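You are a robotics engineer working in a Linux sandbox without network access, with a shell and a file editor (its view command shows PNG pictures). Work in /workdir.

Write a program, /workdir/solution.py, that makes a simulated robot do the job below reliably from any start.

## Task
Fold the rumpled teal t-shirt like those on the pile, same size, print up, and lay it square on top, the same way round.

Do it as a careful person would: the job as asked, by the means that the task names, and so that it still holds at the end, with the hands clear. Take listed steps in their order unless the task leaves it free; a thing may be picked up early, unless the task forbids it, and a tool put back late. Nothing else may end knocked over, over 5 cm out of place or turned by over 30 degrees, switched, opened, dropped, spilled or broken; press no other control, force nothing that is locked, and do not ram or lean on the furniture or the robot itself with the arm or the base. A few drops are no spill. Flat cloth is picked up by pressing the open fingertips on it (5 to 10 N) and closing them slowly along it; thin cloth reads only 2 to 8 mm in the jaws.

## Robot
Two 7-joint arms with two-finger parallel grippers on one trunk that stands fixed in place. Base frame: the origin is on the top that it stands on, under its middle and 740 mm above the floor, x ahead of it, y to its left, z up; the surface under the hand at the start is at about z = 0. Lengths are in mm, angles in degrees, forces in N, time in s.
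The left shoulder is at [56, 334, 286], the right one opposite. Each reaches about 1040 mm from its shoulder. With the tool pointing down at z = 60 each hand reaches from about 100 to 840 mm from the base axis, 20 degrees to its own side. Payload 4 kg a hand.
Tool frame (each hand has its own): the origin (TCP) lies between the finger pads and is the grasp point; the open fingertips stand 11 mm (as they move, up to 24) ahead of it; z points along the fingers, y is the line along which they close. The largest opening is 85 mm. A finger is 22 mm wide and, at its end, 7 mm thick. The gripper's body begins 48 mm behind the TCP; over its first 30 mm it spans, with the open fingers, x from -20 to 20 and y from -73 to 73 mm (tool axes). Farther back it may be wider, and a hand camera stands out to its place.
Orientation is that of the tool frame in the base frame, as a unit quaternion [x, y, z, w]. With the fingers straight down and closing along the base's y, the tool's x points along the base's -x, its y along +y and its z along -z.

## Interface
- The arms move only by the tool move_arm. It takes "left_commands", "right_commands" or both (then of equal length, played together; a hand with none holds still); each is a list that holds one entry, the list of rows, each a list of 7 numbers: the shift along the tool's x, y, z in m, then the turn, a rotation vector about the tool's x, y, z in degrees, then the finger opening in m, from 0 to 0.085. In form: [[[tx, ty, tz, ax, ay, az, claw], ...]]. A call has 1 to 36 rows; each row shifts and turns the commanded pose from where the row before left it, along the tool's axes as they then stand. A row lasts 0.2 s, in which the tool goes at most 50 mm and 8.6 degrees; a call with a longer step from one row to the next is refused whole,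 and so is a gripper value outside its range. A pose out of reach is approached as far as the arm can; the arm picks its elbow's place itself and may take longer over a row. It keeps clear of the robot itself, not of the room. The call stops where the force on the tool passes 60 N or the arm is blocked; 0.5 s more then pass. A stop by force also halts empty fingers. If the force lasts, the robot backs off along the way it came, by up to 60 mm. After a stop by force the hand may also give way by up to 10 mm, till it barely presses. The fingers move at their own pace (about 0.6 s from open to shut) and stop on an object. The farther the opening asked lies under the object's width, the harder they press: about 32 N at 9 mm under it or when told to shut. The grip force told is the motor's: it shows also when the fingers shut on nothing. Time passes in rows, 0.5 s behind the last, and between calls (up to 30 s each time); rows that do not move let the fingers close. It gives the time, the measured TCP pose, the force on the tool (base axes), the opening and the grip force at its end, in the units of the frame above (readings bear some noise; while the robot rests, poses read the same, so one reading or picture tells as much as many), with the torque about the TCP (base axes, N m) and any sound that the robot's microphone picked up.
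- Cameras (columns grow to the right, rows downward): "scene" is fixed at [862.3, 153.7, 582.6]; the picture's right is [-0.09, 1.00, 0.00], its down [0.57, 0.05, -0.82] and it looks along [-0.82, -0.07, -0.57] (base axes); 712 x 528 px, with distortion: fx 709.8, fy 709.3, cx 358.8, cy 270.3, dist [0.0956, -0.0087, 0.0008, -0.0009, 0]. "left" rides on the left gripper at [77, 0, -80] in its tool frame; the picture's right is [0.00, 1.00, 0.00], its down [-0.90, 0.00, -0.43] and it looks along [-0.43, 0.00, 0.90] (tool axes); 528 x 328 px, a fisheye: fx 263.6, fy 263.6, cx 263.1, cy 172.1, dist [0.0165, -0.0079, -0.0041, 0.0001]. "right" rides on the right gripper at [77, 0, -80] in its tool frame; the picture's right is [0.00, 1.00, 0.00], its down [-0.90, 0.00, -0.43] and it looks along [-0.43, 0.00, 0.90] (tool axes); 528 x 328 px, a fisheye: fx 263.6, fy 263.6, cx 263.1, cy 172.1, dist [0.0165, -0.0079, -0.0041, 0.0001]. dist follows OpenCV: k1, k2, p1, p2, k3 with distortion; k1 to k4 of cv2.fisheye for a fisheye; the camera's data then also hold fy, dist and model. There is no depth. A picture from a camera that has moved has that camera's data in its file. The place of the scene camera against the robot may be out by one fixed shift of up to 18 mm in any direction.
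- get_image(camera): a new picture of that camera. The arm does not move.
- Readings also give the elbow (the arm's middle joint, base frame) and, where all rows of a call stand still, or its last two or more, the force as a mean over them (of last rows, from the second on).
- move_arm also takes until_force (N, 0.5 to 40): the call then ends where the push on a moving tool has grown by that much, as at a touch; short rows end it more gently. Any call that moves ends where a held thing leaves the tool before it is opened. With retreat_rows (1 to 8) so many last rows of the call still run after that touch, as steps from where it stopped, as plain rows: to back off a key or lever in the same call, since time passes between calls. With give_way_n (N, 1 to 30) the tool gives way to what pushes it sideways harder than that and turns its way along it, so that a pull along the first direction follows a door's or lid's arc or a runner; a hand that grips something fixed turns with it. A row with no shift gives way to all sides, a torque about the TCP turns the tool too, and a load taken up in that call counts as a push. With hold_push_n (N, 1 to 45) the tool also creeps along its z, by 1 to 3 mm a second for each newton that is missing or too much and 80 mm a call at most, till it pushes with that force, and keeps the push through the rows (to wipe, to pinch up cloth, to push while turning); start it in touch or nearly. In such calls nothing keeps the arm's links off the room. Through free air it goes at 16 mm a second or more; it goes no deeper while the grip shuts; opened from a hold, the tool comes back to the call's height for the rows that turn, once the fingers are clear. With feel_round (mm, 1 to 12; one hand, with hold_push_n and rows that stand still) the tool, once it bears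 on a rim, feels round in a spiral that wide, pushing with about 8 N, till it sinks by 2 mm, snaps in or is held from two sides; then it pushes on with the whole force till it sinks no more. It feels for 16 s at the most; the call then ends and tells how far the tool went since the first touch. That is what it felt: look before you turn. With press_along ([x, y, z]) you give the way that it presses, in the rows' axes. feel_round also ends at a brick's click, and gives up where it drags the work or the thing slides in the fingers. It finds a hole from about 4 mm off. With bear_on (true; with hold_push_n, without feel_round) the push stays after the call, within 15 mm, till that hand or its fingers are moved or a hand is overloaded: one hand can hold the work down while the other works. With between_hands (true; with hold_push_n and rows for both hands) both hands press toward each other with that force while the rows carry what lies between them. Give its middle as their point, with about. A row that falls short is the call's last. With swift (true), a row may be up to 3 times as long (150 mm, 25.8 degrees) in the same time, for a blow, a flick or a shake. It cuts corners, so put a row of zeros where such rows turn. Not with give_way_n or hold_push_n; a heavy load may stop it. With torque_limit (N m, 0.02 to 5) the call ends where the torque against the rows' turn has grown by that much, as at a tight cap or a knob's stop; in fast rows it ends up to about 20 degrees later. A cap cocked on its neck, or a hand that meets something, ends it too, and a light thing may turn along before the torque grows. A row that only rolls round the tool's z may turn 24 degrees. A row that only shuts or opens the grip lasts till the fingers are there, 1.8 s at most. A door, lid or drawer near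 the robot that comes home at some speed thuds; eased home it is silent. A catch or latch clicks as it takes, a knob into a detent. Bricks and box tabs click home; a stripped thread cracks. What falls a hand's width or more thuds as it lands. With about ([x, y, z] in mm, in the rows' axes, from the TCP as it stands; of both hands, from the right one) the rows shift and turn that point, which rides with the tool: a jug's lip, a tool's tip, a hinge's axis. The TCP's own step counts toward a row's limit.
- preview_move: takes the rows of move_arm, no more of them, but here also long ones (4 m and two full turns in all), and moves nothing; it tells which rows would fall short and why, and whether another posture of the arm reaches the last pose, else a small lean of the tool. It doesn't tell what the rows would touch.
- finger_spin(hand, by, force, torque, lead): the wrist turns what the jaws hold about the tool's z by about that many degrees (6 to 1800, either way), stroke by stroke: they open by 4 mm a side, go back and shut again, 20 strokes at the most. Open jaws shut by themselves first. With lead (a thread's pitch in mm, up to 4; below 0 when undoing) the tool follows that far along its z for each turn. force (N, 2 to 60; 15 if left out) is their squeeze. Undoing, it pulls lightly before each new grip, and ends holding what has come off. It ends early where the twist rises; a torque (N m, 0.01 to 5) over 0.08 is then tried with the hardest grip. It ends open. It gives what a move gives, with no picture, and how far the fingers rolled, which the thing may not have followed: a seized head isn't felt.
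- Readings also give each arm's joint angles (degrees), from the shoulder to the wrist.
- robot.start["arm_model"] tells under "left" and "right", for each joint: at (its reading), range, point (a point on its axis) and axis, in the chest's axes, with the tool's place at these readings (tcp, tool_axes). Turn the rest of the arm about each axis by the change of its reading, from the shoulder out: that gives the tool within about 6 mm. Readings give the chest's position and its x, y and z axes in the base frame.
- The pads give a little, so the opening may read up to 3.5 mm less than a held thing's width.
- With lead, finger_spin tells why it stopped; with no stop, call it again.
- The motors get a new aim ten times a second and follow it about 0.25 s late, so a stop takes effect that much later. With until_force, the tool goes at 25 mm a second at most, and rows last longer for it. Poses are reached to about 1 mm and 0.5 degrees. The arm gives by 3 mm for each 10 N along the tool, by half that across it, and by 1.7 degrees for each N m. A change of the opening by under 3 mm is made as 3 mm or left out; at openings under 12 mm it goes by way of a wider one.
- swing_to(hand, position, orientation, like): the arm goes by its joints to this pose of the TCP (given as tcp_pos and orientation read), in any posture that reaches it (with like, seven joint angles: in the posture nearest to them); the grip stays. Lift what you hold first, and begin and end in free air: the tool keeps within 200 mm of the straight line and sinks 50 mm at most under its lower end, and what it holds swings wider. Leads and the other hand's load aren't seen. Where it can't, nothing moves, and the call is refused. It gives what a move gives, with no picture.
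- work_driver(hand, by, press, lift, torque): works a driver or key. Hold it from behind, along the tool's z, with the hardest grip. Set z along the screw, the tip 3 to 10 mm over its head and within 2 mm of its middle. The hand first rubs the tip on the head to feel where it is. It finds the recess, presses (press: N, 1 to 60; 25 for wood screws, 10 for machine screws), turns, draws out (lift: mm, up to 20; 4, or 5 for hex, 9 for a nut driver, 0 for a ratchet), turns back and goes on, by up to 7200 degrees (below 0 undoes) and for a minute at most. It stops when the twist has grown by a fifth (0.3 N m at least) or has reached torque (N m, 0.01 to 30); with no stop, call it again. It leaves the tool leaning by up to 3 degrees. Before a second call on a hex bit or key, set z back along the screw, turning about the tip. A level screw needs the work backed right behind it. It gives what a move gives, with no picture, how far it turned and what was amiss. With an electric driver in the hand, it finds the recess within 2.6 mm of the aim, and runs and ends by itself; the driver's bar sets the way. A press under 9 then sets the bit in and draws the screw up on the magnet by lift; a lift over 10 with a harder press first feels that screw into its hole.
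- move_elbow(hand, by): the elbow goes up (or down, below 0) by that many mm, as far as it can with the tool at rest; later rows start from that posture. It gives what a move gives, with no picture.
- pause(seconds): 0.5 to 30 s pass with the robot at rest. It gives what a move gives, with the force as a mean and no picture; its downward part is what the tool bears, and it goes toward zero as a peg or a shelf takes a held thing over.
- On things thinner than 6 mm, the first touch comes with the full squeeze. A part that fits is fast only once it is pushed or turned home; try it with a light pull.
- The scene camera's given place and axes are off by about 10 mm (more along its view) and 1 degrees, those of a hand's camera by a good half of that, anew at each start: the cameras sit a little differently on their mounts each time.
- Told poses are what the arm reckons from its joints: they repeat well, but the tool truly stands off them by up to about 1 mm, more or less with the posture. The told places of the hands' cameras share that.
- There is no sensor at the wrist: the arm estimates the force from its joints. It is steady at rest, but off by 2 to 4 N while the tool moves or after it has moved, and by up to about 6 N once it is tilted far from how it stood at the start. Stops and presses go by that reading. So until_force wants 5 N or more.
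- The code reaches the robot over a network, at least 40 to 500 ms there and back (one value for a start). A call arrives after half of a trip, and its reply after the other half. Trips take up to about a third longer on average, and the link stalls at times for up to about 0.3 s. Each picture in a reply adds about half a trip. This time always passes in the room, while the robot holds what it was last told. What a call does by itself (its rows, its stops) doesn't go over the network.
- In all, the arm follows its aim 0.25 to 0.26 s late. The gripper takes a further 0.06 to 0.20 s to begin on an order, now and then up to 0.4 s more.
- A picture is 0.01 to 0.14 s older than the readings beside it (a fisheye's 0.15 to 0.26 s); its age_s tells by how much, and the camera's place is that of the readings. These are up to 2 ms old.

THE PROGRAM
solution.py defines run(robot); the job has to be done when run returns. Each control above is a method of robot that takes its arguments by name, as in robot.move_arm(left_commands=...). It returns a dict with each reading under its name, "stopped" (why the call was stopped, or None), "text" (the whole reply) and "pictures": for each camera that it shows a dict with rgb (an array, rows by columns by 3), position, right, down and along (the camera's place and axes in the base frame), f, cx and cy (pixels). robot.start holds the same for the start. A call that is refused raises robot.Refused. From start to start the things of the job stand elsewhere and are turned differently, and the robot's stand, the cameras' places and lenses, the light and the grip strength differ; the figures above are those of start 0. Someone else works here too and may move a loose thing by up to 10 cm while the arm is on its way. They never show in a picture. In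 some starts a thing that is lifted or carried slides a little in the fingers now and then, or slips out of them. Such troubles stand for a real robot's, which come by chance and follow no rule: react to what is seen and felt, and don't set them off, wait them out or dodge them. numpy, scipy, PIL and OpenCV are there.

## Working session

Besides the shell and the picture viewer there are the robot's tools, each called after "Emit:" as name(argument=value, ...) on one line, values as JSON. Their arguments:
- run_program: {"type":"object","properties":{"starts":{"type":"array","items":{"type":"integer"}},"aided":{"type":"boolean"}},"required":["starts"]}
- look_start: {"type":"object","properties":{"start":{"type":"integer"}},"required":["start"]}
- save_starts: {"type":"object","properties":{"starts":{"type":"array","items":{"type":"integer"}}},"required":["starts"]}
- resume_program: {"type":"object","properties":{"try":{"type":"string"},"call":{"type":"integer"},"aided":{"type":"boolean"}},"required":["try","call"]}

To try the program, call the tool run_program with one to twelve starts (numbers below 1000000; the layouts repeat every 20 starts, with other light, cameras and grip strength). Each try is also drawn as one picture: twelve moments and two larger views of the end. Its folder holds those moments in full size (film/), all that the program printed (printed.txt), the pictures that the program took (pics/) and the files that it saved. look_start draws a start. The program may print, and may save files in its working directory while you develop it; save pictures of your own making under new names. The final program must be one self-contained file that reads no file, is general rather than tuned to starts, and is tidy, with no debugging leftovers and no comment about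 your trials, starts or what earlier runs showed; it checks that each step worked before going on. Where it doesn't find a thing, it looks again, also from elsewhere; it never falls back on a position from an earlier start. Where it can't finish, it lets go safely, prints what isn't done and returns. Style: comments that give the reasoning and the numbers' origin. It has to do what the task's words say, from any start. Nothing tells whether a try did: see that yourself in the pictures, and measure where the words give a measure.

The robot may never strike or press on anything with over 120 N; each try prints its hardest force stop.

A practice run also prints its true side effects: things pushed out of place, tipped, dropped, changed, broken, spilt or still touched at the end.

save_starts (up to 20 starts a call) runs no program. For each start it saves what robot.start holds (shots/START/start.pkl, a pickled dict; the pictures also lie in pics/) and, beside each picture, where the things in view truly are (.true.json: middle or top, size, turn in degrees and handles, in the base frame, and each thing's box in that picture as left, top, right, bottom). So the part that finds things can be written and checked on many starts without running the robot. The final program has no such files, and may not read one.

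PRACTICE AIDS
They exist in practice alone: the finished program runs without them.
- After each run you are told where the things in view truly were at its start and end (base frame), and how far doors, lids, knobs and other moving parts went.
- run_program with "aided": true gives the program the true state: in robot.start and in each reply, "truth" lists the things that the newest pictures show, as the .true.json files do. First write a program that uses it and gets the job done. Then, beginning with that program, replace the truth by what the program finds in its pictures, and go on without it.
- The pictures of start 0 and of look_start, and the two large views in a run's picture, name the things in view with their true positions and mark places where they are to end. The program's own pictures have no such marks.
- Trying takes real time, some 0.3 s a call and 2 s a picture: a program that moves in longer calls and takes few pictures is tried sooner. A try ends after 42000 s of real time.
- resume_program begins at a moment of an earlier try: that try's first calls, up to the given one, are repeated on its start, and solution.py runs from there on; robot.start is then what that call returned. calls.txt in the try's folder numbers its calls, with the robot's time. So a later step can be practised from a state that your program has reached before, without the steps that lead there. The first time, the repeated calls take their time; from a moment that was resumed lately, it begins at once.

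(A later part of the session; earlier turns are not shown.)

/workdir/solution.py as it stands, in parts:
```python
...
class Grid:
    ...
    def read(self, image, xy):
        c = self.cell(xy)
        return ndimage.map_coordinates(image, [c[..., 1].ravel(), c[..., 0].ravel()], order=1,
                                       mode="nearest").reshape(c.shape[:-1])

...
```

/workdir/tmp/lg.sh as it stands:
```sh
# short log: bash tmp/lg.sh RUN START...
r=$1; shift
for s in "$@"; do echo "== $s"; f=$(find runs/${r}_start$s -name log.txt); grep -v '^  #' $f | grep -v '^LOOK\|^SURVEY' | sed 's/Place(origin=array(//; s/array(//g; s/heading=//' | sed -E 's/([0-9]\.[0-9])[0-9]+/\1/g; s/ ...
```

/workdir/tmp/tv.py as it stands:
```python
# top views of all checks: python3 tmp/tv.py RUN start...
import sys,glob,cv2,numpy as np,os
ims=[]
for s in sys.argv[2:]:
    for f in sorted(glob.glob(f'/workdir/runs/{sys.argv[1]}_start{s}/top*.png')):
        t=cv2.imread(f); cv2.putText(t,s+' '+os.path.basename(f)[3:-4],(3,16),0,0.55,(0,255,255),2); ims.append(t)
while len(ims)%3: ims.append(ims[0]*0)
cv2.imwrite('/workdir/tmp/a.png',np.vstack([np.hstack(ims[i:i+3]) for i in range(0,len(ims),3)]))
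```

```bash
cd /workdir; cat src/c_views.py; cat dev/hook.py; cat tmp/sm.sh; cat tmp/mk.sh
```

```text
# ---------------------------------------------------------------- pictures

class Grid:
    """A map of the table top: columns run along x, rows along y."""

    def __init__(self, low, high, step):
        self.low, self.step = np.array(low, float), step
        xs, ys = (np.arange(a, b, step) for a, b in zip(low, high))
        self.xy = np.stack(np.meshgrid(xs, ys), -1)
        self.shape = self.xy.shape[:2]

    @classmethod
    def round(cls, middle, reach, step):
        return cls(middle - reach, middle + reach, step)

    def place(self, cells):
        return self.low + np.asarray(cells, float) * self.step

    def cell(self, xy):
        return (np.asarray(xy, float) - self.low) / self.step

    def read(self, image, xy):
        c = self.cell(xy)
        return ndimage.map_coordinates(image, [c[..., 1].ravel(), c[..., 0].ravel()], order=1,
                                       mode="nearest").reshape(c.shape[:-1])

    def paint(self, polygon):
        mask = np.zeros(self.shape, np.uint8)
        cv2.fillPoly(mask, [np.round(self.cell(polygon) * 16).astype(np.int32)], 1, shift=4)
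        return mask > 0

    def depth(self, mask):
        """Distance to the mask's border in mm, below zero outside it."""
        inner, outer = (cv2.distanceTransform(m.astype(np.uint8), cv2.DIST_L2, cv2.DIST_MASK_PRECISE)
                        for m in (mask, ~mask))
        return np.where(mask, inner - 0.5, 0.5 - outer) * self.step


class View:
    """A picture from a hand's fisheye. mount: that camera's true shift (mm) and turn
    (degrees) against its told place, in its own axes."""

    def __init__(self, hand, picture, mount):
        self.hand, self.picture, self.mount = hand, picture, mount
        # Exposure differs from picture to picture, so the table's hue is taken from each.
        rgb = picture["rgb"].astype(np.float32)
        hues = greenness(rgb)[(greenness(rgb) < -0.08) & (rgb[..., 0] > 80) & (rgb[..., 2] < 0.55 * rgb[..., 0])]
        self.wood_hue = np.median(hues) if len(hues) else -0.2

    def is_wood(self, rgb):
        return (greenness(rgb) < 0.6 * self.wood_hue) & (rgb[..., 0] > 60) & (rgb[..., 2] < 0.55 * rgb[..., 0])

    def frame(self, mount=None):
        mount = self.mount if mount is None else mount
        axes = np.column_stack([self.picture[k] for k in ("right", "down", "along")])
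        return self.picture["position"] + axes @ mount[:3], axes @ Rotation.from_rotvec(mount[3:], degrees=True).as_matrix()

    def pixels(self, points):
        origin, axes = self.frame()
        pic, local = self.picture, (points - origin) @ axes
        radius = np.hypot(local[..., 0], local[..., 1]) + 1e-9
        angle = np.arctan2(radius, local[..., 2])
        scale = angle * np.polyval([*pic["dist"][::-1], 1], angle ** 2) / radius
        u, v = pic["cx"] + pic["f"] * scale * local[..., 0], pic["cy"] + pic["fy"] * scale * local[..., 1]
        height, width = pic["rgb"].shape[:2]
        # Past 1.05 rad the lens's rim darkens the picture.
        return u, v, (angle < 1.05) & (u > 1) & (u < width - 2) & (v > 1) & (v < height - 2)

    def flatten(self, grid, z=0.0):
        """The picture as it lies on the level z, and which cells it shows."""
        u, v, shown = self.pixels(np.dstack([grid.xy, np.full(grid.shape, z)]))
        rgb = cv2.remap(self.picture["rgb"].astype(np.float32), u.astype(np.float32), v.astype(np.float32), cv2.INTER_LINEAR)
        return rgb, shown

    def rays(self, points):
        """Directions to base-frame points, in the camera's axes."""
        origin, axes = self.frame()
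        return (points - origin) @ axes

    def land(self, rays, z=0.0, mount=None):
        origin, axes = self.frame(mount)
        way = rays @ axes.T
        return origin[:2] + way[..., :2] * ((z - origin[2]) / way[..., 2:])


def greenness(rgb):
    """About +0.2 on the teal cloth, -0.25 on the wood and 0 on all that is grey, in any light."""
    return (rgb[..., 1] - rgb[..., 0]) / (rgb.sum(-1) + 30)


def is_cloth(rgb):
    return (greenness(rgb) > 0.05) & (rgb[..., 2] > 1.05 * rgb[..., 0]) & (rgb[..., 1] > 25)


def disc(radius):
    return cv2.getStructuringElement(cv2.MORPH_ELLIPSE, (2 * radius + 1, 2 * radius + 1))


def grow(mask, cells):
    """The mask grown by so many cells, or shrunk if that is below zero."""
    change = cv2.dilate if cells > 0 else cv2.erode
    return change(mask.astype(np.uint8), disc(abs(int(cells)))) > 0


def patches(mask):
    """The mask's connected parts, largest first."""
    count, labels, stats, _ = cv2.connectedComponentsWithStats(mask.astype(np.uint8), connectivity=4)
    return [labels == k for k in sorted(range(1, count), key=lambda k: -stats[k, cv2.CC_STAT_AREA])[:12]]


def grain_matches(views, grid):
    """Pairs of spots of wood grain that two views share: (view, view, place, place, weight)."""
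    half, slack = 14, 10
    grains, clear = [], []
    for view in views:
        rgb, shown = view.flatten(grid)
        light = np.log(rgb[..., 1] + 10)
        grains.append(cv2.GaussianBlur(light, (0, 0), 1.0) - cv2.GaussianBlur(light, (0, 0), 5))
        near = np.linalg.norm(grid.xy - view.frame()[0][:2], axis=-1) < view.frame()[0][2]
        whole = grow(grow(view.is_wood(rgb), 1), -1) & shown & near
        clear.append(cv2.erode(whole.astype(np.uint8), np.ones((2 * half + 13,) * 2), borderValue=0) > 0)
    edge = half + slack
    for a, b in itertools.combinations(range(len(views)), 2):
        spots = np.argwhere((clear[a] & clear[b])[edge:-edge:20, edge:-edge:20]) * 20 + edge
        for r, c in spots[::1 + len(spots) // 60]:
            score = cv2.matchTemplate(grains[b][r - edge:r + edge + 1, c - edge:c + edge + 1],
                                      grains[a][r - half:r + half + 1, c - half:c + half + 1], cv2.TM_CCOEFF_NORMED)
            _, best, _, (i, j) = cv2.minMaxLoc(score)
            if best < 0.7 or not (0 < i < 2 * slack and 0 < j < 2 * slack):
                continue
            # Along the grain the peak is flat, so its curvature weighs each direction.
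            s = score[j - 1:j + 2, i - 1:i + 2].astype(float)
            cross = (s[2, 2] + s[0, 0] - s[0, 2] - s[2, 0]) / 4
            curve = -np.array([[s[1, 0] - 2 * s[1, 1] + s[1, 2], cross], [cross, s[0, 1] - 2 * s[1, 1] + s[2, 1]]])
            if np.linalg.eigvalsh(curve)[0] > 0.004:
                shift = np.linalg.solve(curve, [(s[1, 2] - s[1, 0]) / 2, (s[2, 1] - s[0, 1]) / 2]) + (i - slack, j - slack)
                yield a, b, grid.place((c, r)), grid.place(np.add((c, r), shift)), np.linalg.cholesky(curve / 0.1).T


def calibrate(views, mounts, grid):
    """Find how the hand cameras truly sit, so that all views agree on the wood's grain."""
    found = list(grain_matches(views, grid))
    if len(found) < 30:
        return None
    first, second, here, there, weight = (np.array(part) for part in zip(*found))
    sights = [(k, which, pick, views[k].rays(np.column_stack([spots[pick], np.zeros(pick.sum())])))
              for which, (index, spots) in enumerate(((first, here), (second, there)))
              for k in range(len(views)) for pick in [index == k] if pick.any()]
    # The mounts are said to be off by some 6 mm and 0.6 degrees.
    spread = np.tile([4, 4, 4, 0.4, 0.4, 0.4], 2)

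    def misfit(x):
        landed = np.zeros((2, len(found), 2))
        for k, which, pick, rays in sights:
            landed[which, pick] = views[k].land(rays, mount=x.reshape(2, 6)[HANDS.index(views[k].hand)])
        return np.concatenate([np.einsum("nij,nj->ni", weight, landed[0] - landed[1]).ravel(), x / spread])

    best = optimize.least_squares(misfit, np.concatenate([mounts[h] for h in HANDS]), loss="soft_l1", x_scale=spread)
    for h, mount in zip(HANDS, best.x.reshape(2, 6)):
        mounts[h][:] = mount
    return float(np.median(np.abs(best.fun)))
import pickle as _pickle, traceback as _tb
np.set_printoptions(precision=1,suppress=True,legacy='1.25')
_run=run; _find=Job.find; _handle=Worker.handle; _survey=Job.survey; _stack=Job.stack; _N=[0]
def _north(im): return np.ascontiguousarray(np.swapaxes(im,0,1)[::-1,::-1])
def _ortho(views,g,z):
    ims=[]
    for v in views:
        rgb,sh=v.flatten(g,z); rgb[~sh]=np.nan; ims.append(rgb)
    import warnings
    with warnings.catch_warnings():
        warnings.simplefilter('ignore'); im=np.nan_to_num(np.nanmedian(ims,0))
    return im[...,::-1].astype(np.uint8).copy()
CAP=6000
class _Cap(BaseException): pass
def find(self,*a,**k):
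    if _time.time()-_T0>CAP: raise _Cap()
    c=_find(self,*a,**k); _N[0]+=1; g=Grid.round(c.middle,330,1.5)
    im=_ortho(c.sight.views,g,4)
    cv2.imwrite(f'o{_N[0]:02d}.png',_north(im))
    _pickle.dump(dict(low=c.grid.low,mask=np.packbits(c.mask),ink=np.packbits(c.sight.ink&c.mask),shape=c.mask.shape,middle=c.middle,truth=self.robot.truth,call=self.robot.n),open(f'o{_N[0]:02d}.pkl','wb'))
    print('LOOK',_N[0],'call',self.robot.n,'middle',c.middle)
    return c
def handle(self,plan,*a,**k):
    import sys
    print('HANDLE',sys._getframe(1).f_code.co_name,'call',self.robot.n,round(plan.cost,1),round(plan.fault,1),{h:(g.way[0,:2].round().tolist(),g.way[-1].round().tolist()) for h,g in plan.grips.items()})
    return _handle(self,plan,*a,**k)
def survey(self):
    _survey(self); print('SURVEY',self.table.pile,self.where,self.mounts)
    _pickle.dump(dict(mounts=self.mounts,pile=vars(self.table.pile)),open('survey.pkl','wb'))
_check=Job.check; _C=[0]
def check(self):
    try: return _check(self)
    finally:
        _C[0]+=1; topview(self,self.final,str(_C[0])); _pickle.dump([(v.hand,v.picture) for v in self.final],open(f'final{_C[0]}.pkl','wb'))
        t=self.robot.truth; L=self.table.pile.local
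        if t: print('TRUTH neck',L(t['neck']).round(),t['neck'][2],'corners',L(t['own_corners']).round().astype(int).tolist(),t['top_z'])
_rub=Worker.rub
def rub(self,plan):
    import sys
    print('HANDLE',{'open_up':'stroke'}.get(sys._getframe(2).f_code.co_name,sys._getframe(2).f_code.co_name),'call',self.robot.n,round(plan.cost,1),round(plan.fault,1),{h:(g.way[0,:2].round().tolist(),g.way[-1].round().tolist()) for h,g in plan.grips.items()})
    return _rub(self,plan)
def oblique(self,tag='',n=1):
    # side views of the finished pile, for the record only
    c=self.table.pile.origin; ims=[]; used=[]
    for rel in (0,180,90,-90,30,-30,60,-60,150,-150,120,-120):
      for h in HANDS:
       for dist,z in ((270,230.),(230,250.)):
        b=wrap(self.table.pile.heading+180+rel); lean=toward(b)*68; ax=tool_axes(b,lean); p=at(c-toward(b)*dist,z)-ax@np.array([77.,0,-80])
        pose=Pose(p,b,lean,85.)
        if len(used)<n and all(abs(wrap(rel-u))>50 for u in used) and pose.posture(h).faults(self.table).max()<3 and pose.posture(h).clash(PARKED[OTHER[h]].posture(OTHER[h]))<1 and pose.moved(UP*170).posture(h).faults(self.table).max()<3 and self.arms.swing({**PARKED,h:pose.moved(UP*170)}):
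            v=self.photos({h:pose})[0]; self.arms.play({h:[pose.moved(UP*170)]}); u,w,_=v.pixels(at(c,60.)); M=np.array([[1,0,140-u],[0,1,80-w]],float)*2.2
            im=cv2.warpAffine(v.picture['rgb'][...,::-1].copy(),M,(616,356),flags=cv2.INTER_CUBIC); cv2.putText(im,f'{rel}',(3,16),0,0.55,(0,255,255),2); ims.append(im); used.append(rel)
    if ims: cv2.imwrite(f'side{tag}.png',np.hstack(ims))
def topview(self,views,tag=''):
    pl=self.table.pile; g=Grid((-160,-140),(160,140),0.9); g0=Grid((-160,-140),(160,140),0.9); g.xy=pl.world(g0.xy); ims=[]
    for v in views[:2]:
        im=v.flatten(g,pl.top+18)[0][...,::-1].astype(np.uint8).copy()
        cv2.polylines(im,[g0.cell([(114.5,94.5),(-114.5,94.5),(-114.5,-94.5),(114.5,-94.5)]).astype(np.int32)],True,(0,0,255),1); ims.append(_north(im))
    cv2.imwrite(f'top{tag}.png',np.hstack(ims))
Worker.rub=rub; Job.find=find; Worker.handle=handle; Job.survey=survey; Job.check=check
def run(robot):
    try: _run(Spy(robot))
    except _Cap: print('CAPPED')
    except Exception: print(_tb.format_exc()); raise
# one line per look: bash tmp/sm.sh RUN START...
r=$1; shift
W=230 bash /workdir/tmp/lg.sh $r "$@" | grep -v '^PILE' | sed -E 's/^fit ([0-9]+) .*stray ([0-9]+) missing ([0-9]+) (.*) (True|False) area ([0-9]*)[0-9]{3} len ([0-9]+)[.0-9]* ridges ?(.*)/fit \1 s\2 m\3 \4 \5 A\6 L\7 R\8/; s/^fit (-?[0-9]{1,3}) s[0-9]+ m[0-9]{5} .* (True|False) (A[0-9]+ L[0-9]+) R[0-9]*$/f\1/; s/ \[\[.*\]\] False A[0-9]+ L[0-9]+//; s/ \[\[.*\]\] True A[0-9]+ L[0-9]+/ UP/; s/^HANDLE ([a-z_]*) call ([0-9]*) .*/>\1@\2/; s/^fold (\[.*\]) ([0-9]+) .*stray/fold\1 \2 s/; s/packet Box.*length=([0-9]+)[.0-9]*, width=([0-9]+).*skew (.*) hem.*/packet \1x\2 skew \3/; s/, /,/g; s/ +/ /g; s/ missing / m/; s/ REFUSED swing_to.*/refused/; s/^TRUTH.*corners/T/' |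 tr '\n' ' ' | sed 's/ ==/\n==/g; s/\(refused \)\+/ref /g'; echo
cat src/[a-y]_*.py src/dev.py "$@" > solution.py; date
```

```bash
cd /workdir; rm -rf tmp/src_026; cp -r src tmp/src_026; bash tmp/mk.sh dev/hook.py; python3 -c "import ast;ast.parse(open('solution.py').read())"; grep -n '^CAP' solution.py
```

```text
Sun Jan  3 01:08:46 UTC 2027
1632:CAP=6000
```

Emit:
run_program(starts=[43,44,45,46,47,48,49,54,55,56,62,52], aided=true)

```text
start 43: the program ran to its end; ended at 797 s after 267 calls; force stops 0; side effects: none; picture: runs/026_start43/film.png
truly, at the start (base frame, mm): toddler t-shirt middle [290.0, -35.0, 26.0], its own corners (two of the hem, then the upper outer ends) [[286.0, -17.0, 1.0], [257.0, -77.0, 1.0], [240.0, -116.0, 5.0], [313.0, 61.0, 1.0]], the middle of its top edge [195.0, -100.0, 1.0], 23% lying open; folded toddler t-shirt middle [600.0, 193.0, 52.0], turned 43.0 degrees; folded toddler t-shirt middle [594.0, 203.0, 31.0], turned 45.0 degrees; folded toddler t-shirt middle [596.0, 196.0, 10.0], turned 42.0 degrees
truly, at the end (base frame, mm): toddler t-shirt middle [611.0, 175.0, 75.0], its own corners (two of the hem, then the upper outer ends) [[512.0, 206.0, 66.0], [571.0, 259.0, 66.0], [536.0, 172.0, 85.0], [627.0, 234.0, 73.0]], the middle of its top edge [528.0, 253.0, 64.0], 26% lying open; size sign middle [332.0, 545.0, 45.0], turned 45.0 degrees

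start 44: the program ran to its end; ended at 748 s after 265 calls; force stops 0; side effects: none; picture: runs/026_start44/film.png
truly, at the start (base frame, mm): toddler t-shirt middle [385.0, -39.0, 26.0], its own corners (two of the hem, then the upper outer ends) [[375.0, -23.0, 1.0], [367.0, -89.0, 1.0], [363.0, -131.0, 5.0], [376.0, 60.0, 1.0]], the middle of its top edge [316.0, -131.0, 1.0], 24% lying open; folded toddler t-shirt middle [607.0, 280.0, 52.0], turned 29.0 degrees; folded toddler t-shirt middle [607.0, 292.0, 31.0], turned 30.0 degrees; folded toddler t-shirt middle [604.0, 282.0, 10.0], turned 28.0 degrees
truly, at the end (base frame, mm): toddler t-shirt middle [613.0, 268.0, 76.0], its own corners (two of the hem, then the upper outer ends) [[542.0, 326.0, 73.0], [631.0, 357.0, 74.0], [536.0, 284.0, 84.0], [657.0, 326.0, 77.0]], the middle of its top edge [546.0, 378.0, 64.0], 27% lying open; size sign middle [403.0, 615.0, 45.0], turned 45.0 degrees

start 45: the program ran to its end; ended at 745 s after 231 calls; force stops 0; side effects: none; picture: runs/026_start45/film.png
truly, at the start (base frame, mm): toddler t-shirt middle [349.0, -6.0, 26.0], its own corners (two of the hem, then the upper outer ends) [[341.0, 11.0, 1.0], [327.0, -54.0, 1.0], [318.0, -95.0, 5.0], [351.0, 93.0, 1.0]], the middle of its top edge [271.0, -90.0, 1.0], 24% lying open; folded toddler t-shirt middle [531.0, 169.0, 52.0], turned 27.0 degrees; folded toddler t-shirt middle [531.0, 180.0, 31.0], turned 28.0 degrees; folded toddler t-shirt middle [528.0, 170.0, 10.0], turned 26.0 degrees
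truly, at the end (base frame, mm): toddler t-shirt middle [537.0, 162.0, 75.0], its own corners (two of the hem, then the upper outer ends) [[475.0, 232.0, 72.0], [540.0, 255.0, 69.0], [475.0, 192.0, 84.0], [588.0, 212.0, 78.0]], the middle of its top edge [486.0, 271.0, 64.0], 28% lying open; size sign middle [367.0, 580.0, 45.0], turned 45.0 degrees

start 46: the program ran to its end; ended at 1289 s after 411 calls; force stops 0; side effects: none; picture: runs/026_start46/film.png
truly, at the start (base frame, mm): toddler t-shirt middle [340.0, -6.0, 26.0], its own corners (two of the hem, then the upper outer ends) [[339.0, 13.0, 1.0], [301.0, -42.0, 1.0], [278.0, -77.0, 5.0], [378.0, 86.0, 1.0]], the middle of its top edge [237.0, -55.0, 1.0], 24% lying open; folded toddler t-shirt middle [545.0, 284.0, 52.0], turned 46.0 degrees; folded toddler t-shirt middle [536.0, 293.0, 31.0], turned 48.0 degrees; folded toddler t-shirt middle [540.0, 285.0, 10.0], turned 45.0 degrees
truly, at the end (base frame, mm): toddler t-shirt middle [553.0, 276.0, 74.0], its own corners (two of the hem, then the upper outer ends) [[464.0, 305.0, 64.0], [526.0, 358.0, 73.0], [476.0, 277.0, 86.0], [570.0, 339.0, 71.0]], the middle of its top edge [457.0, 352.0, 64.0], 28% lying open; size sign middle [367.0, 651.0, 45.0], turned 45.0 degrees

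start 47: the program ran to its end; ended at 558 s after 212 calls; force stops 0; side effects: none; picture: runs/026_start47/film.png
truly, at the start (base frame, mm): toddler t-shirt middle [423.0, 83.0, 26.0], its own corners (two of the hem, then the upper outer ends) [[415.0, 100.0, 1.0], [399.0, 35.0, 1.0], [390.0, -6.0, 5.0], [427.0, 182.0, 1.0]], the middle of its top edge [344.0, 0.0, 1.0], 24% lying open; folded toddler t-shirt middle [646.0, 324.0, 52.0], turned 55.0 degrees; folded toddler t-shirt middle [634.0, 329.0, 31.0], turned 56.0 degrees; folded toddler t-shirt middle [635.0, 321.0, 10.0], turned 53.0 degrees
truly, at the end (base frame, mm): toddler t-shirt middle [654.0, 306.0, 74.0], its own corners (two of the hem, then the upper outer ends) [[559.0, 315.0, 67.0], [620.0, 369.0, 73.0], [578.0, 297.0, 85.0], [641.0, 373.0, 73.0]], the middle of its top edge [551.0, 384.0, 64.0], 29% lying open

start 48: the program ran to its end; ended at 489 s after 178 calls; force stops 0; side effects: none; picture: runs/026_start48/film.png
truly, at the start (base frame, mm): toddler t-shirt middle [344.0, 97.0, 26.0], its own corners (two of the hem, then the upper outer ends) [[340.0, 115.0, 1.0], [311.0, 55.0, 1.0], [294.0, 17.0, 5.0], [368.0, 193.0, 1.0]], the middle of its top edge [250.0, 32.0, 1.0], 24% lying open; folded toddler t-shirt middle [590.0, 339.0, 52.0], turned 26.0 degrees; folded toddler t-shirt middle [590.0, 350.0, 31.0], turned 27.0 degrees; folded toddler t-shirt middle [586.0, 340.0, 10.0], turned 24.0 degrees
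truly, at the end (base frame, mm): toddler t-shirt middle [595.0, 334.0, 74.0], its own corners (two of the hem, then the upper outer ends) [[525.0, 389.0, 67.0], [596.0, 423.0, 67.0], [516.0, 350.0, 85.0], [633.0, 401.0, 72.0]], the middle of its top edge [545.0, 447.0, 62.0], 28% lying open; size sign middle [403.0, 686.0, 45.0], turned 45.0 degrees

start 49: the program ran to its end; ended at 1336 s after 483 calls; force stops 0; side effects: none; picture: runs/026_start49/film.png
truly, at the start (base frame, mm): toddler t-shirt middle [284.0, 31.0, 26.0], its own corners (two of the hem, then the upper outer ends) [[278.0, 49.0, 1.0], [255.0, -14.0, 1.0], [242.0, -54.0, 5.0], [298.0, 129.0, 1.0]], the middle of its top edge [196.0, -43.0, 1.0], 24% lying open; folded toddler t-shirt middle [590.0, 300.0, 52.0], turned 39.0 degrees; folded toddler t-shirt middle [587.0, 311.0, 31.0], turned 40.0 degrees; folded toddler t-shirt middle [589.0, 304.0, 10.0], turned 38.0 degrees
truly, at the end (base frame, mm): toddler t-shirt middle [596.0, 294.0, 75.0], its own corners (two of the hem, then the upper outer ends) [[507.0, 321.0, 70.0], [573.0, 393.0, 67.0], [532.0, 298.0, 81.0], [618.0, 366.0, 78.0]], the middle of its top edge [530.0, 398.0, 64.0], 28% lying open; size sign middle [367.0, 651.0, 45.0], turned 45.0 degrees

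start 54: the program ran to its end; ended at 965 s after 335 calls; force stops 0; side effects: none; picture: runs/026_start54/film.png
truly, at the start (base frame, mm): toddler t-shirt middle [329.0, 67.0, 26.0], its own corners (two of the hem, then the upper outer ends) [[329.0, 85.0, 1.0], [288.0, 33.0, 1.0], [263.0, -1.0, 5.0], [373.0, 155.0, 1.0]], the middle of its top edge [222.0, 23.0, 1.0], 24% lying open; folded toddler t-shirt middle [506.0, 341.0, 52.0], turned 55.0 degrees; folded toddler t-shirt middle [494.0, 346.0, 31.0], turned 56.0 degrees; folded toddler t-shirt middle [495.0, 338.0, 10.0], turned 53.0 degrees
truly, at the end (base frame, mm): toddler t-shirt middle [514.0, 336.0, 77.0], its own corners (two of the hem, then the upper outer ends) [[410.0, 369.0, 65.0], [456.0, 424.0, 69.0], [462.0, 318.0, 80.0], [524.0, 404.0, 76.0]], the middle of its top edge [424.0, 403.0, 64.0], 26% lying open; size sign middle [367.0, 651.0, 45.0], turned 45.0 degrees

start 55: the program ran to its end; ended at 2141 s after 775 calls; force stops 0; side effects: none; picture: runs/026_start55/film.png
truly, at the start (base frame, mm): toddler t-shirt middle [168.0, -49.0, 26.0], its own corners (two of the hem, then the upper outer ends) [[160.0, -32.0, 1.0], [144.0, -97.0, 1.0], [135.0, -138.0, 5.0], [171.0, 50.0, 1.0]], the middle of its top edge [89.0, -133.0, 1.0], 24% lying open; folded toddler t-shirt middle [273.0, 188.0, 52.0], turned 58.0 degrees; folded toddler t-shirt middle [262.0, 193.0, 31.0], turned 59.0 degrees; folded toddler t-shirt middle [263.0, 184.0, 10.0], turned 56.0 degrees
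truly, at the end (base frame, mm): toddler t-shirt middle [506.0, 331.0, 4.0], its own corners (two of the hem, then the upper outer ends) [[591.0, 564.0, -30.0], [754.0, 328.0, 2.0], [545.0, 72.0, 10.0], [287.0, 467.0, 5.0]], the middle of its top edge [367.0, 239.0, 27.0], 92% lying open; size sign middle [191.0, 545.0, 45.0], turned 45.0 degrees

start 56: the program ran to its end; ended at 1429 s after 484 calls; force stops 0; side effects: none; picture: runs/026_start56/film.png
truly, at the start (base frame, mm): toddler t-shirt middle [306.0, 25.0, 26.0], its own corners (two of the hem, then the upper outer ends) [[295.0, 41.0, 1.0], [289.0, -25.0, 1.0], [285.0, -67.0, 5.0], [296.0, 123.0, 1.0]], the middle of its top edge [238.0, -68.0, 1.0], 24% lying open; folded toddler t-shirt middle [502.0, 334.0, 52.0], turned 58.0 degrees; folded toddler t-shirt middle [490.0, 339.0, 31.0], turned 59.0 degrees; folded toddler t-shirt middle [491.0, 330.0, 10.0], turned 56.0 degrees
truly, at the end (base frame, mm): toddler t-shirt middle [509.0, 327.0, 75.0], its own corners (two of the hem, then the upper outer ends) [[430.0, 342.0, 69.0], [464.0, 411.0, 68.0], [436.0, 303.0, 82.0], [495.0, 390.0, 74.0]], the middle of its top edge [411.0, 401.0, 64.0], 28% lying open; size sign middle [332.0, 615.0, 45.0], turned 45.0 degrees

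start 62: the program ran to its end; ended at 2504 s after 883 calls; force stops 0; side effects: none; picture: runs/026_start62/film.png
truly, at the start (base frame, mm): toddler t-shirt middle [371.0, -247.0, 26.0], its own corners (two of the hem, then the upper outer ends) [[352.0, -249.0, 1.0], [407.0, -287.0, 1.0], [442.0, -310.0, 5.0], [280.0, -209.0, 1.0]], the middle of its top edge [420.0, -352.0, 1.0], 24% lying open; folded toddler t-shirt middle [364.0, 133.0, 52.0], turned 62.0 degrees; folded toddler t-shirt middle [358.0, 135.0, 31.0], turned 63.0 degrees; folded toddler t-shirt middle [361.0, 128.0, 10.0], turned 60.0 degrees
truly, at the end (base frame, mm): toddler t-shirt middle [343.0, -425.0, 18.0], its own corners (two of the hem, then the upper outer ends) [[232.0, -311.0, 2.0], [330.0, -311.0, 2.0], [310.0, -386.0, 33.0], [398.0, -415.0, 5.0]], the middle of its top edge [343.0, -344.0, 23.0], 25% lying open

start 52: the program ran to its end; ended at 555 s after 184 calls; force stops 0; side effects: none; picture: runs/026_start52/film.png
truly, at the start (base frame, mm): toddler t-shirt middle [465.0, 27.0, 26.0], its own corners (two of the hem, then the upper outer ends) [[455.0, 43.0, 1.0], [447.0, -23.0, 1.0], [442.0, -65.0, 5.0], [457.0, 126.0, 1.0]], the middle of its top edge [395.0, -64.0, 1.0], 24% lying open; folded toddler t-shirt middle [661.0, 357.0, 52.0], turned 46.0 degrees; folded toddler t-shirt middle [652.0, 366.0, 31.0], turned 47.0 degrees; folded toddler t-shirt middle [656.0, 358.0, 10.0], turned 44.0 degrees
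truly, at the end (base frame, mm): toddler t-shirt middle [670.0, 344.0, 76.0], its own corners (two of the hem, then the upper outer ends) [[600.0, 373.0, 70.0], [639.0, 428.0, 67.0], [596.0, 336.0, 88.0], [677.0, 410.0, 74.0]], the middle of its top edge [581.0, 431.0, 64.0], 28% lying open
```

```bash
cd /workdir; export OMP_NUM_THREADS=1; bash tmp/sm.sh 026 43 44 45 46 47 48 49 54 55 56 62 52 | cut -c1-1800; python3 tmp/tv.py 026 43 44 45 46 47 48 49 54 56 52
```

```text
== 43 f269 >draw_out@40 f290 >spread@58 f389 >draw_out@76 f393 >spread@94 f782 >lay_flat@112 f983 >lay_flat@130 fit 1099 s240 m3280 R3352 >stroke@148 fit 1104 s84 m1624 R1980 >lay_flat@165 fit 1236 s408 m0 R632 >fold@183 fold[1] 1169 s 44 m0 >fold@200 fold[1,-1] 1057 s 28 m0 >fold@220 packet 223x179 skew 2.5 -0.8 >stack@248 CHECK 88 0.9 [-1.2 7. 8.8 -1. ] 0.8 4.5 [-41.3 0.7] T [[74,52],[71,-27],[33,58],[14,-50]] 94 The shirt lies folded on the pile.
== 44 f258 >draw_out@40 f377 >spread@58 f478 >draw_out@76 f435 >spread@94 f838 >lay_flat@112 fit 1227 s0 m1296 R11216 >stroke@130 fit 1237 s36 m496 R3216 >stroke@147 fit 1254 s0 m408 R3844 >stroke@164 fit 1406 s48 m0 R1008 >fold@181 fold[1] 1300 s 0 m0 >fold@198 fold[1,-1] 1031 s 0 m0 >fold@218 packet 225x170 skew 0.3 -1.2 >stack@246 CHECK 92 0.9 [ 5.1 -0.5 2.7 -1. ] 0.9 -0.7 [-19.3 5.6] T [[75,32],[57,-61],[41,58],[17,-68]] 96 The shirt lies folded on the pile.
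== 45 f266 >draw_out@40 f369 >spread@58 f625 >draw_out@76 f308 >spread@94 f829 >lay_flat@112 fit 1311 s260 m0 R10468 >stroke@130 fit 1292 s220 m0 R2144 >fold@147 fold[1] 1206 s 20 m0 >fold@164 fold[1,-1] 1042 s 32 m0 >fold@184 packet 222x177 skew 1 0.4 >stack@212 CHECK 84 0.9 [ 9.1 -4.6 0.6 6.2] 0.9 -0.7 [-26.3 0.3] T [[82,25],[77,-44],[45,41],[18,-71]] 93 The shirt lies folded on the pile.
== 46 f267 >draw_out@40 f298 >spread@58 f782 >draw_out@76 an arm fell short on the way fit 180 s0 m107732 UP R >draw_out@93 an arm fell short on the way f296 >draw_out@111 f292 >spread@129 f347 >lay_flat@147 f796 >draw_out@165 f236 >spread@183 f777 >lay_flat@201 f858 >lay_flat@219 f871 >lay_flat@237 f844 >lay_flat@255 f794 >lay_flat@273 f900 >lay_flat@291 f928 >lay_flat@309 fit 1307 s208 m0 R3028 >fold@327 fold[1] 1183 s 168 m0 >fold@344 fold[1,-1] 1054 s 92 m0 >fold@364 packet 221x181 skew -0.4 1.7 >stack@392 CHECK 84 0.9 [ 8.1 -0.4 3. 0.9] 0.9 0.3 [-20.9 5.4] T [[75,40],[66,-41],[47,53],[21,-57]] 94 The shirt lies folded on the pile.
== 47 f238 >draw_out@40 f324 >spread@58 f711 >lay_flat@76 fit 1293 s52 m68 R4576 >stroke@94 fit 1239 s184 m96 R6416 >stroke@111 fit 1263 s536 m112 R1060 >fold@128 fold[1] 1147 s 40 m0 >fold@145 fold[1,-1] 988 s 28 m0 >fold@165 packet 223x181 skew 0 0.2 >stack@193 CHECK 86 0.9 [12.8 7.1 8.3 -0.1] 0.9 0.4 [-30.7 2.8] T [[67,52],[48,-27],[41,56],[33,-43]] 95 The shirt lies folded on the pile.
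== 48 f262 >draw_out@40 f515 >spread@58 f828 >lay_flat@76 fit 1348 s116 m0 R376 >fold@94 fold[1] 1202 s 0 m0 >fold@111 fold[1,-1] 1028 s 0 m0 >fold@131 packet 223x172 skew -2.1 -2.8 >stack@159 CHECK 86 0.9 [10.2 -1. 0.6 3.7] 0.9 0 [-20.6 -0.5] T [[75,36],[73,-43],[44,62],[37,-66]] 93 The shirt lies folded on the pile.
== 49 f266 >draw_out@40 f358 >spread@58 f565 >draw_out@76 f320 >spread@94 f601 >draw_out@112 f419 >spread@130 f864 >lay_flat@148 fit 1283 s20 m364 R4156 >stroke@166 fit 1370 s0 m0 R68 >fold@183 fold[1] 1220 s 0 m0 >fold@200 fold[1,-1] 1078 s 0 m0 >slide@220 fold[1,-1] 1060 s 0 m0 >fold@240 packet 218x185 skew 1.8 1.1 >stack@268 CHECK 86 0.9 [ 6.7 12.7 1.2 -1.6] 0.8 5.6 [-30.6 2.1] T [[81,68],[75,-31],[24,54],[33,-46]] 95 the shirt does not lie square on the pile the shirt is not to be seen on the table >take_off@327 f266 >draw_out@345 f372 >spread@363 f769 >lay_flat@381 fit 1297 s340 m24 R1328 >fold@399 fold[1] 1113 s 204 m28 >fold@416 fold[1,-1] 1054 s 0 m0 >fold@436 packet 221x176 skew -0.3 0.4 >stack@464 CHECK 88 0.9 [ 8.8 -2.5 0.5 10.7] 0.9 -3.3 [-20.4 -7.4] T [[71,48],[85,-49],[38,43],[36,-67]] 97 The shirt lies folded on the pile.
== 54 f267 >draw_out@40 f403 >spread@58 f457 >draw_out@76 f365 >spread@94 f624 >lay_flat@112 f656 >lay_flat@130 fit 1356 s0 m0 R15008 >stroke@148 fit 1308 s0 m96 R7008 >stroke@165 fit 1341 s0 m236 R9564 >stroke@182 fit 1377 s0 m12 R4060 >stroke@199 fit 1218 s0 m364 R6748 >stroke@216 fit 1192 s128 m384 R4804 >lay_flat@233 fit 1145 s80 m436 R2080 >fold@251 fold[1] 1057 s 0 m496 >fold@268 fold[1,-1] 943 s 0 m180 >fold@288 packet 212x170 skew -1.4 -3 >stack@316 CHECK 90 0.9 [ 7.3 -2.6 -1.8 2.7] 0.9 -3.2 [-34.4 0.3] T [[95,28],[89,-43],[23,40],[22,-66]] 97 The shirt lies folded on the pile.
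== 55 f270 >draw_out@40 f278 >spread@58 f595 >draw_out@76 f419 >spread@94 f974 >draw_out@112 f289 >spread@130 f626 >draw_out@148 f328 >spread@166 f414 >lay_flat@184 f584 >draw_out@202 f421 >spread@220 f821 >draw_out@238 f389 >spread@256 f364 >draw_out@274 f407 >spread@292 f806 >draw_out@310 f372 >spread@328 a pinch came up short f385 >spread@344 f621 >draw_out@362 a pinch came up short f658 >draw_out@378 f317 >spread@396 f537 >draw_out@414 f242 >spread@432 f723 >draw_out@450 f277 >spread@468 f725 >draw_out@486 f290 >spread@504 f765 >draw_out@522 f315 >spread@540 f730 >draw_out@558 a pinch came up short f771 >draw_out@574 f297 >spread@592 f827 >draw_out@610 f325 >spread@628 f633 >lay_flat@646 fit 1036 s100 m6316 R5452 >stroke@664 fit 1030 s132 m5724 R2812 >stroke@681 fit 1006 s344 m6364 R3328 >stroke@698 fit 966 s476 m5760 R1876 >lay_flat@715 fit 1041 s1056 m4980 R9160 >stroke@733 fit 1059 s0 m6896 R7796 >stroke@750 fit 927 s176 m9476 R7116 >lay_flat@767 CAPPED
== 56 f263 >draw_out@40 f327 >spread@58 f523 >draw_out@76 f577 >spread@94 f723 >lay_flat@112 fit 1000 s40 m10916 UP R12816 >lay_flat@133 f786 >lay_flat@154 f917 >lay_flat@178 f767 >draw_out@196 f295 >spread@214 f620 >draw_out@232 f258 >spread@250 f411 >draw_out@268 f310 >draw_out@286 f333 >spread@304 f409 >draw_out@322 f376 >spread@340 f789 >lay_flat@358 fit 1073 s16 m2900 R12420 >lay_flat@382 fit 1283 s556 m0 R2408 >fold@400 fold[1] 1246 s 104 m0 >fold@417 fold[1,-1] 1056 s 92 m0 >fold@437 packet 223x183 skew 1 1.4 >stack@465 CHECK 84 0.9 [7.6 2.1 3.1 6.1] 0.9 -1.6 [-25.5 -3.4] T [[66,29],[74,-47],[40,59],[37,-46]] 92 The shirt lies folded on the pile.
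== 62 f268 >draw_out@40 f328 >spread@58 f629 >lay_flat@76 f967 >lay_flat@94 fit 1460 s0 m0 UP R4220 >lay_flat@112 fit 1041 s28 m10952 R1420 >lay_flat@130 fit 1261 s108 m0 R7092 >stroke@148 fit 1398 s0 m4 R6632 >stroke@165 fit 1422 s0 m0 R2752 >fold@182 fold[1] 1142 s 0 m36 >fold@199 fold[1,-1] 1035 s 0 m0 ref >slide@226 fold[1,-1] 999 s 0 m4 >fold@246 packet 218x181 skew -0.2 -1.1 >stack@274 CHECK 86 0.9 [10.9 1.1 3.6 14.9] 0.8 -2.6 [-26.9 0.1] T [[72,47],[73,-74],[26,59],[24,-45]] 100 the shirt does not lie square on the pile the shirt is not to be seen on the table >take_off@333 f262 >draw_out@351 f466 >spread@369 f857 >lay_flat@387 fit 1141 s0 m4344 UP R8368 >lay_flat@405 fit 1379 s0 m36 R3852 >stroke@423 fit 1277 s456 m0 R256 >fold@440 fold[1] 1117 s 60 m0 >fold@457 fold[1,-1] 1038 s 20 m0 ref the hands can't reach the next fold f406 >draw_out@493 f299 >draw_out@511 f319 >spread@529 f715 >lay_flat@547 f590 >draw_out@566 f279 >spread@584 f722 >lay_flat@602 fit 1113 s0 m7400 R12924 >stroke@620 fit 1117 s0 m5008 R9440 >stroke@637 fit 1112 s0 m2692 R7180 >stroke@654 fit 1032 s0 m3280 R3220 >stroke@671 fit 1016 s0 m5296 R3120 >stroke@688 fit 971 s96 m4368 R1136 >lay_flat@705 fit 1325 s0 m48 R5336 >fold@723 fold[1] 1148 s 40 m4 >fold@740 fold[1,-1] 1033 s 0 m120 >slide@760 fold[1,-1] 1024 s 24 m24 >fold@780 packet 223x181 skew 6.1 1.2 >stack@808 CHECK 86 0.9 [14.2 -1.9 2.3 22.6] 0.9 -2.7 [-20.8 -4.5] T [[69,33],[63,-71],[64,18],[34,-59]] 95 the shirt does not lie square on the pile the shirt is not to be seen on the table >take_off@867 CAPPED
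== 52 f266 >draw_out@40 f274 >spread@58 f702 >lay_flat@76 fit 1241 s248 m0 R0 >fold@94 fold[1] 1151 s 32 m0 >fold@111 fold[1,-1] 1049 s 0 m0 ref >fold@134 packet 228x178 skew -2 -0.5 >stack@162 CHECK 86 0.9 [11.1 2.8 8. -0.7] 0.9 0 [-28. -0.5] T [[55,29],[66,-38],[32,58],[27,-52]] 97 The shirt lies folded on the pile. 
```

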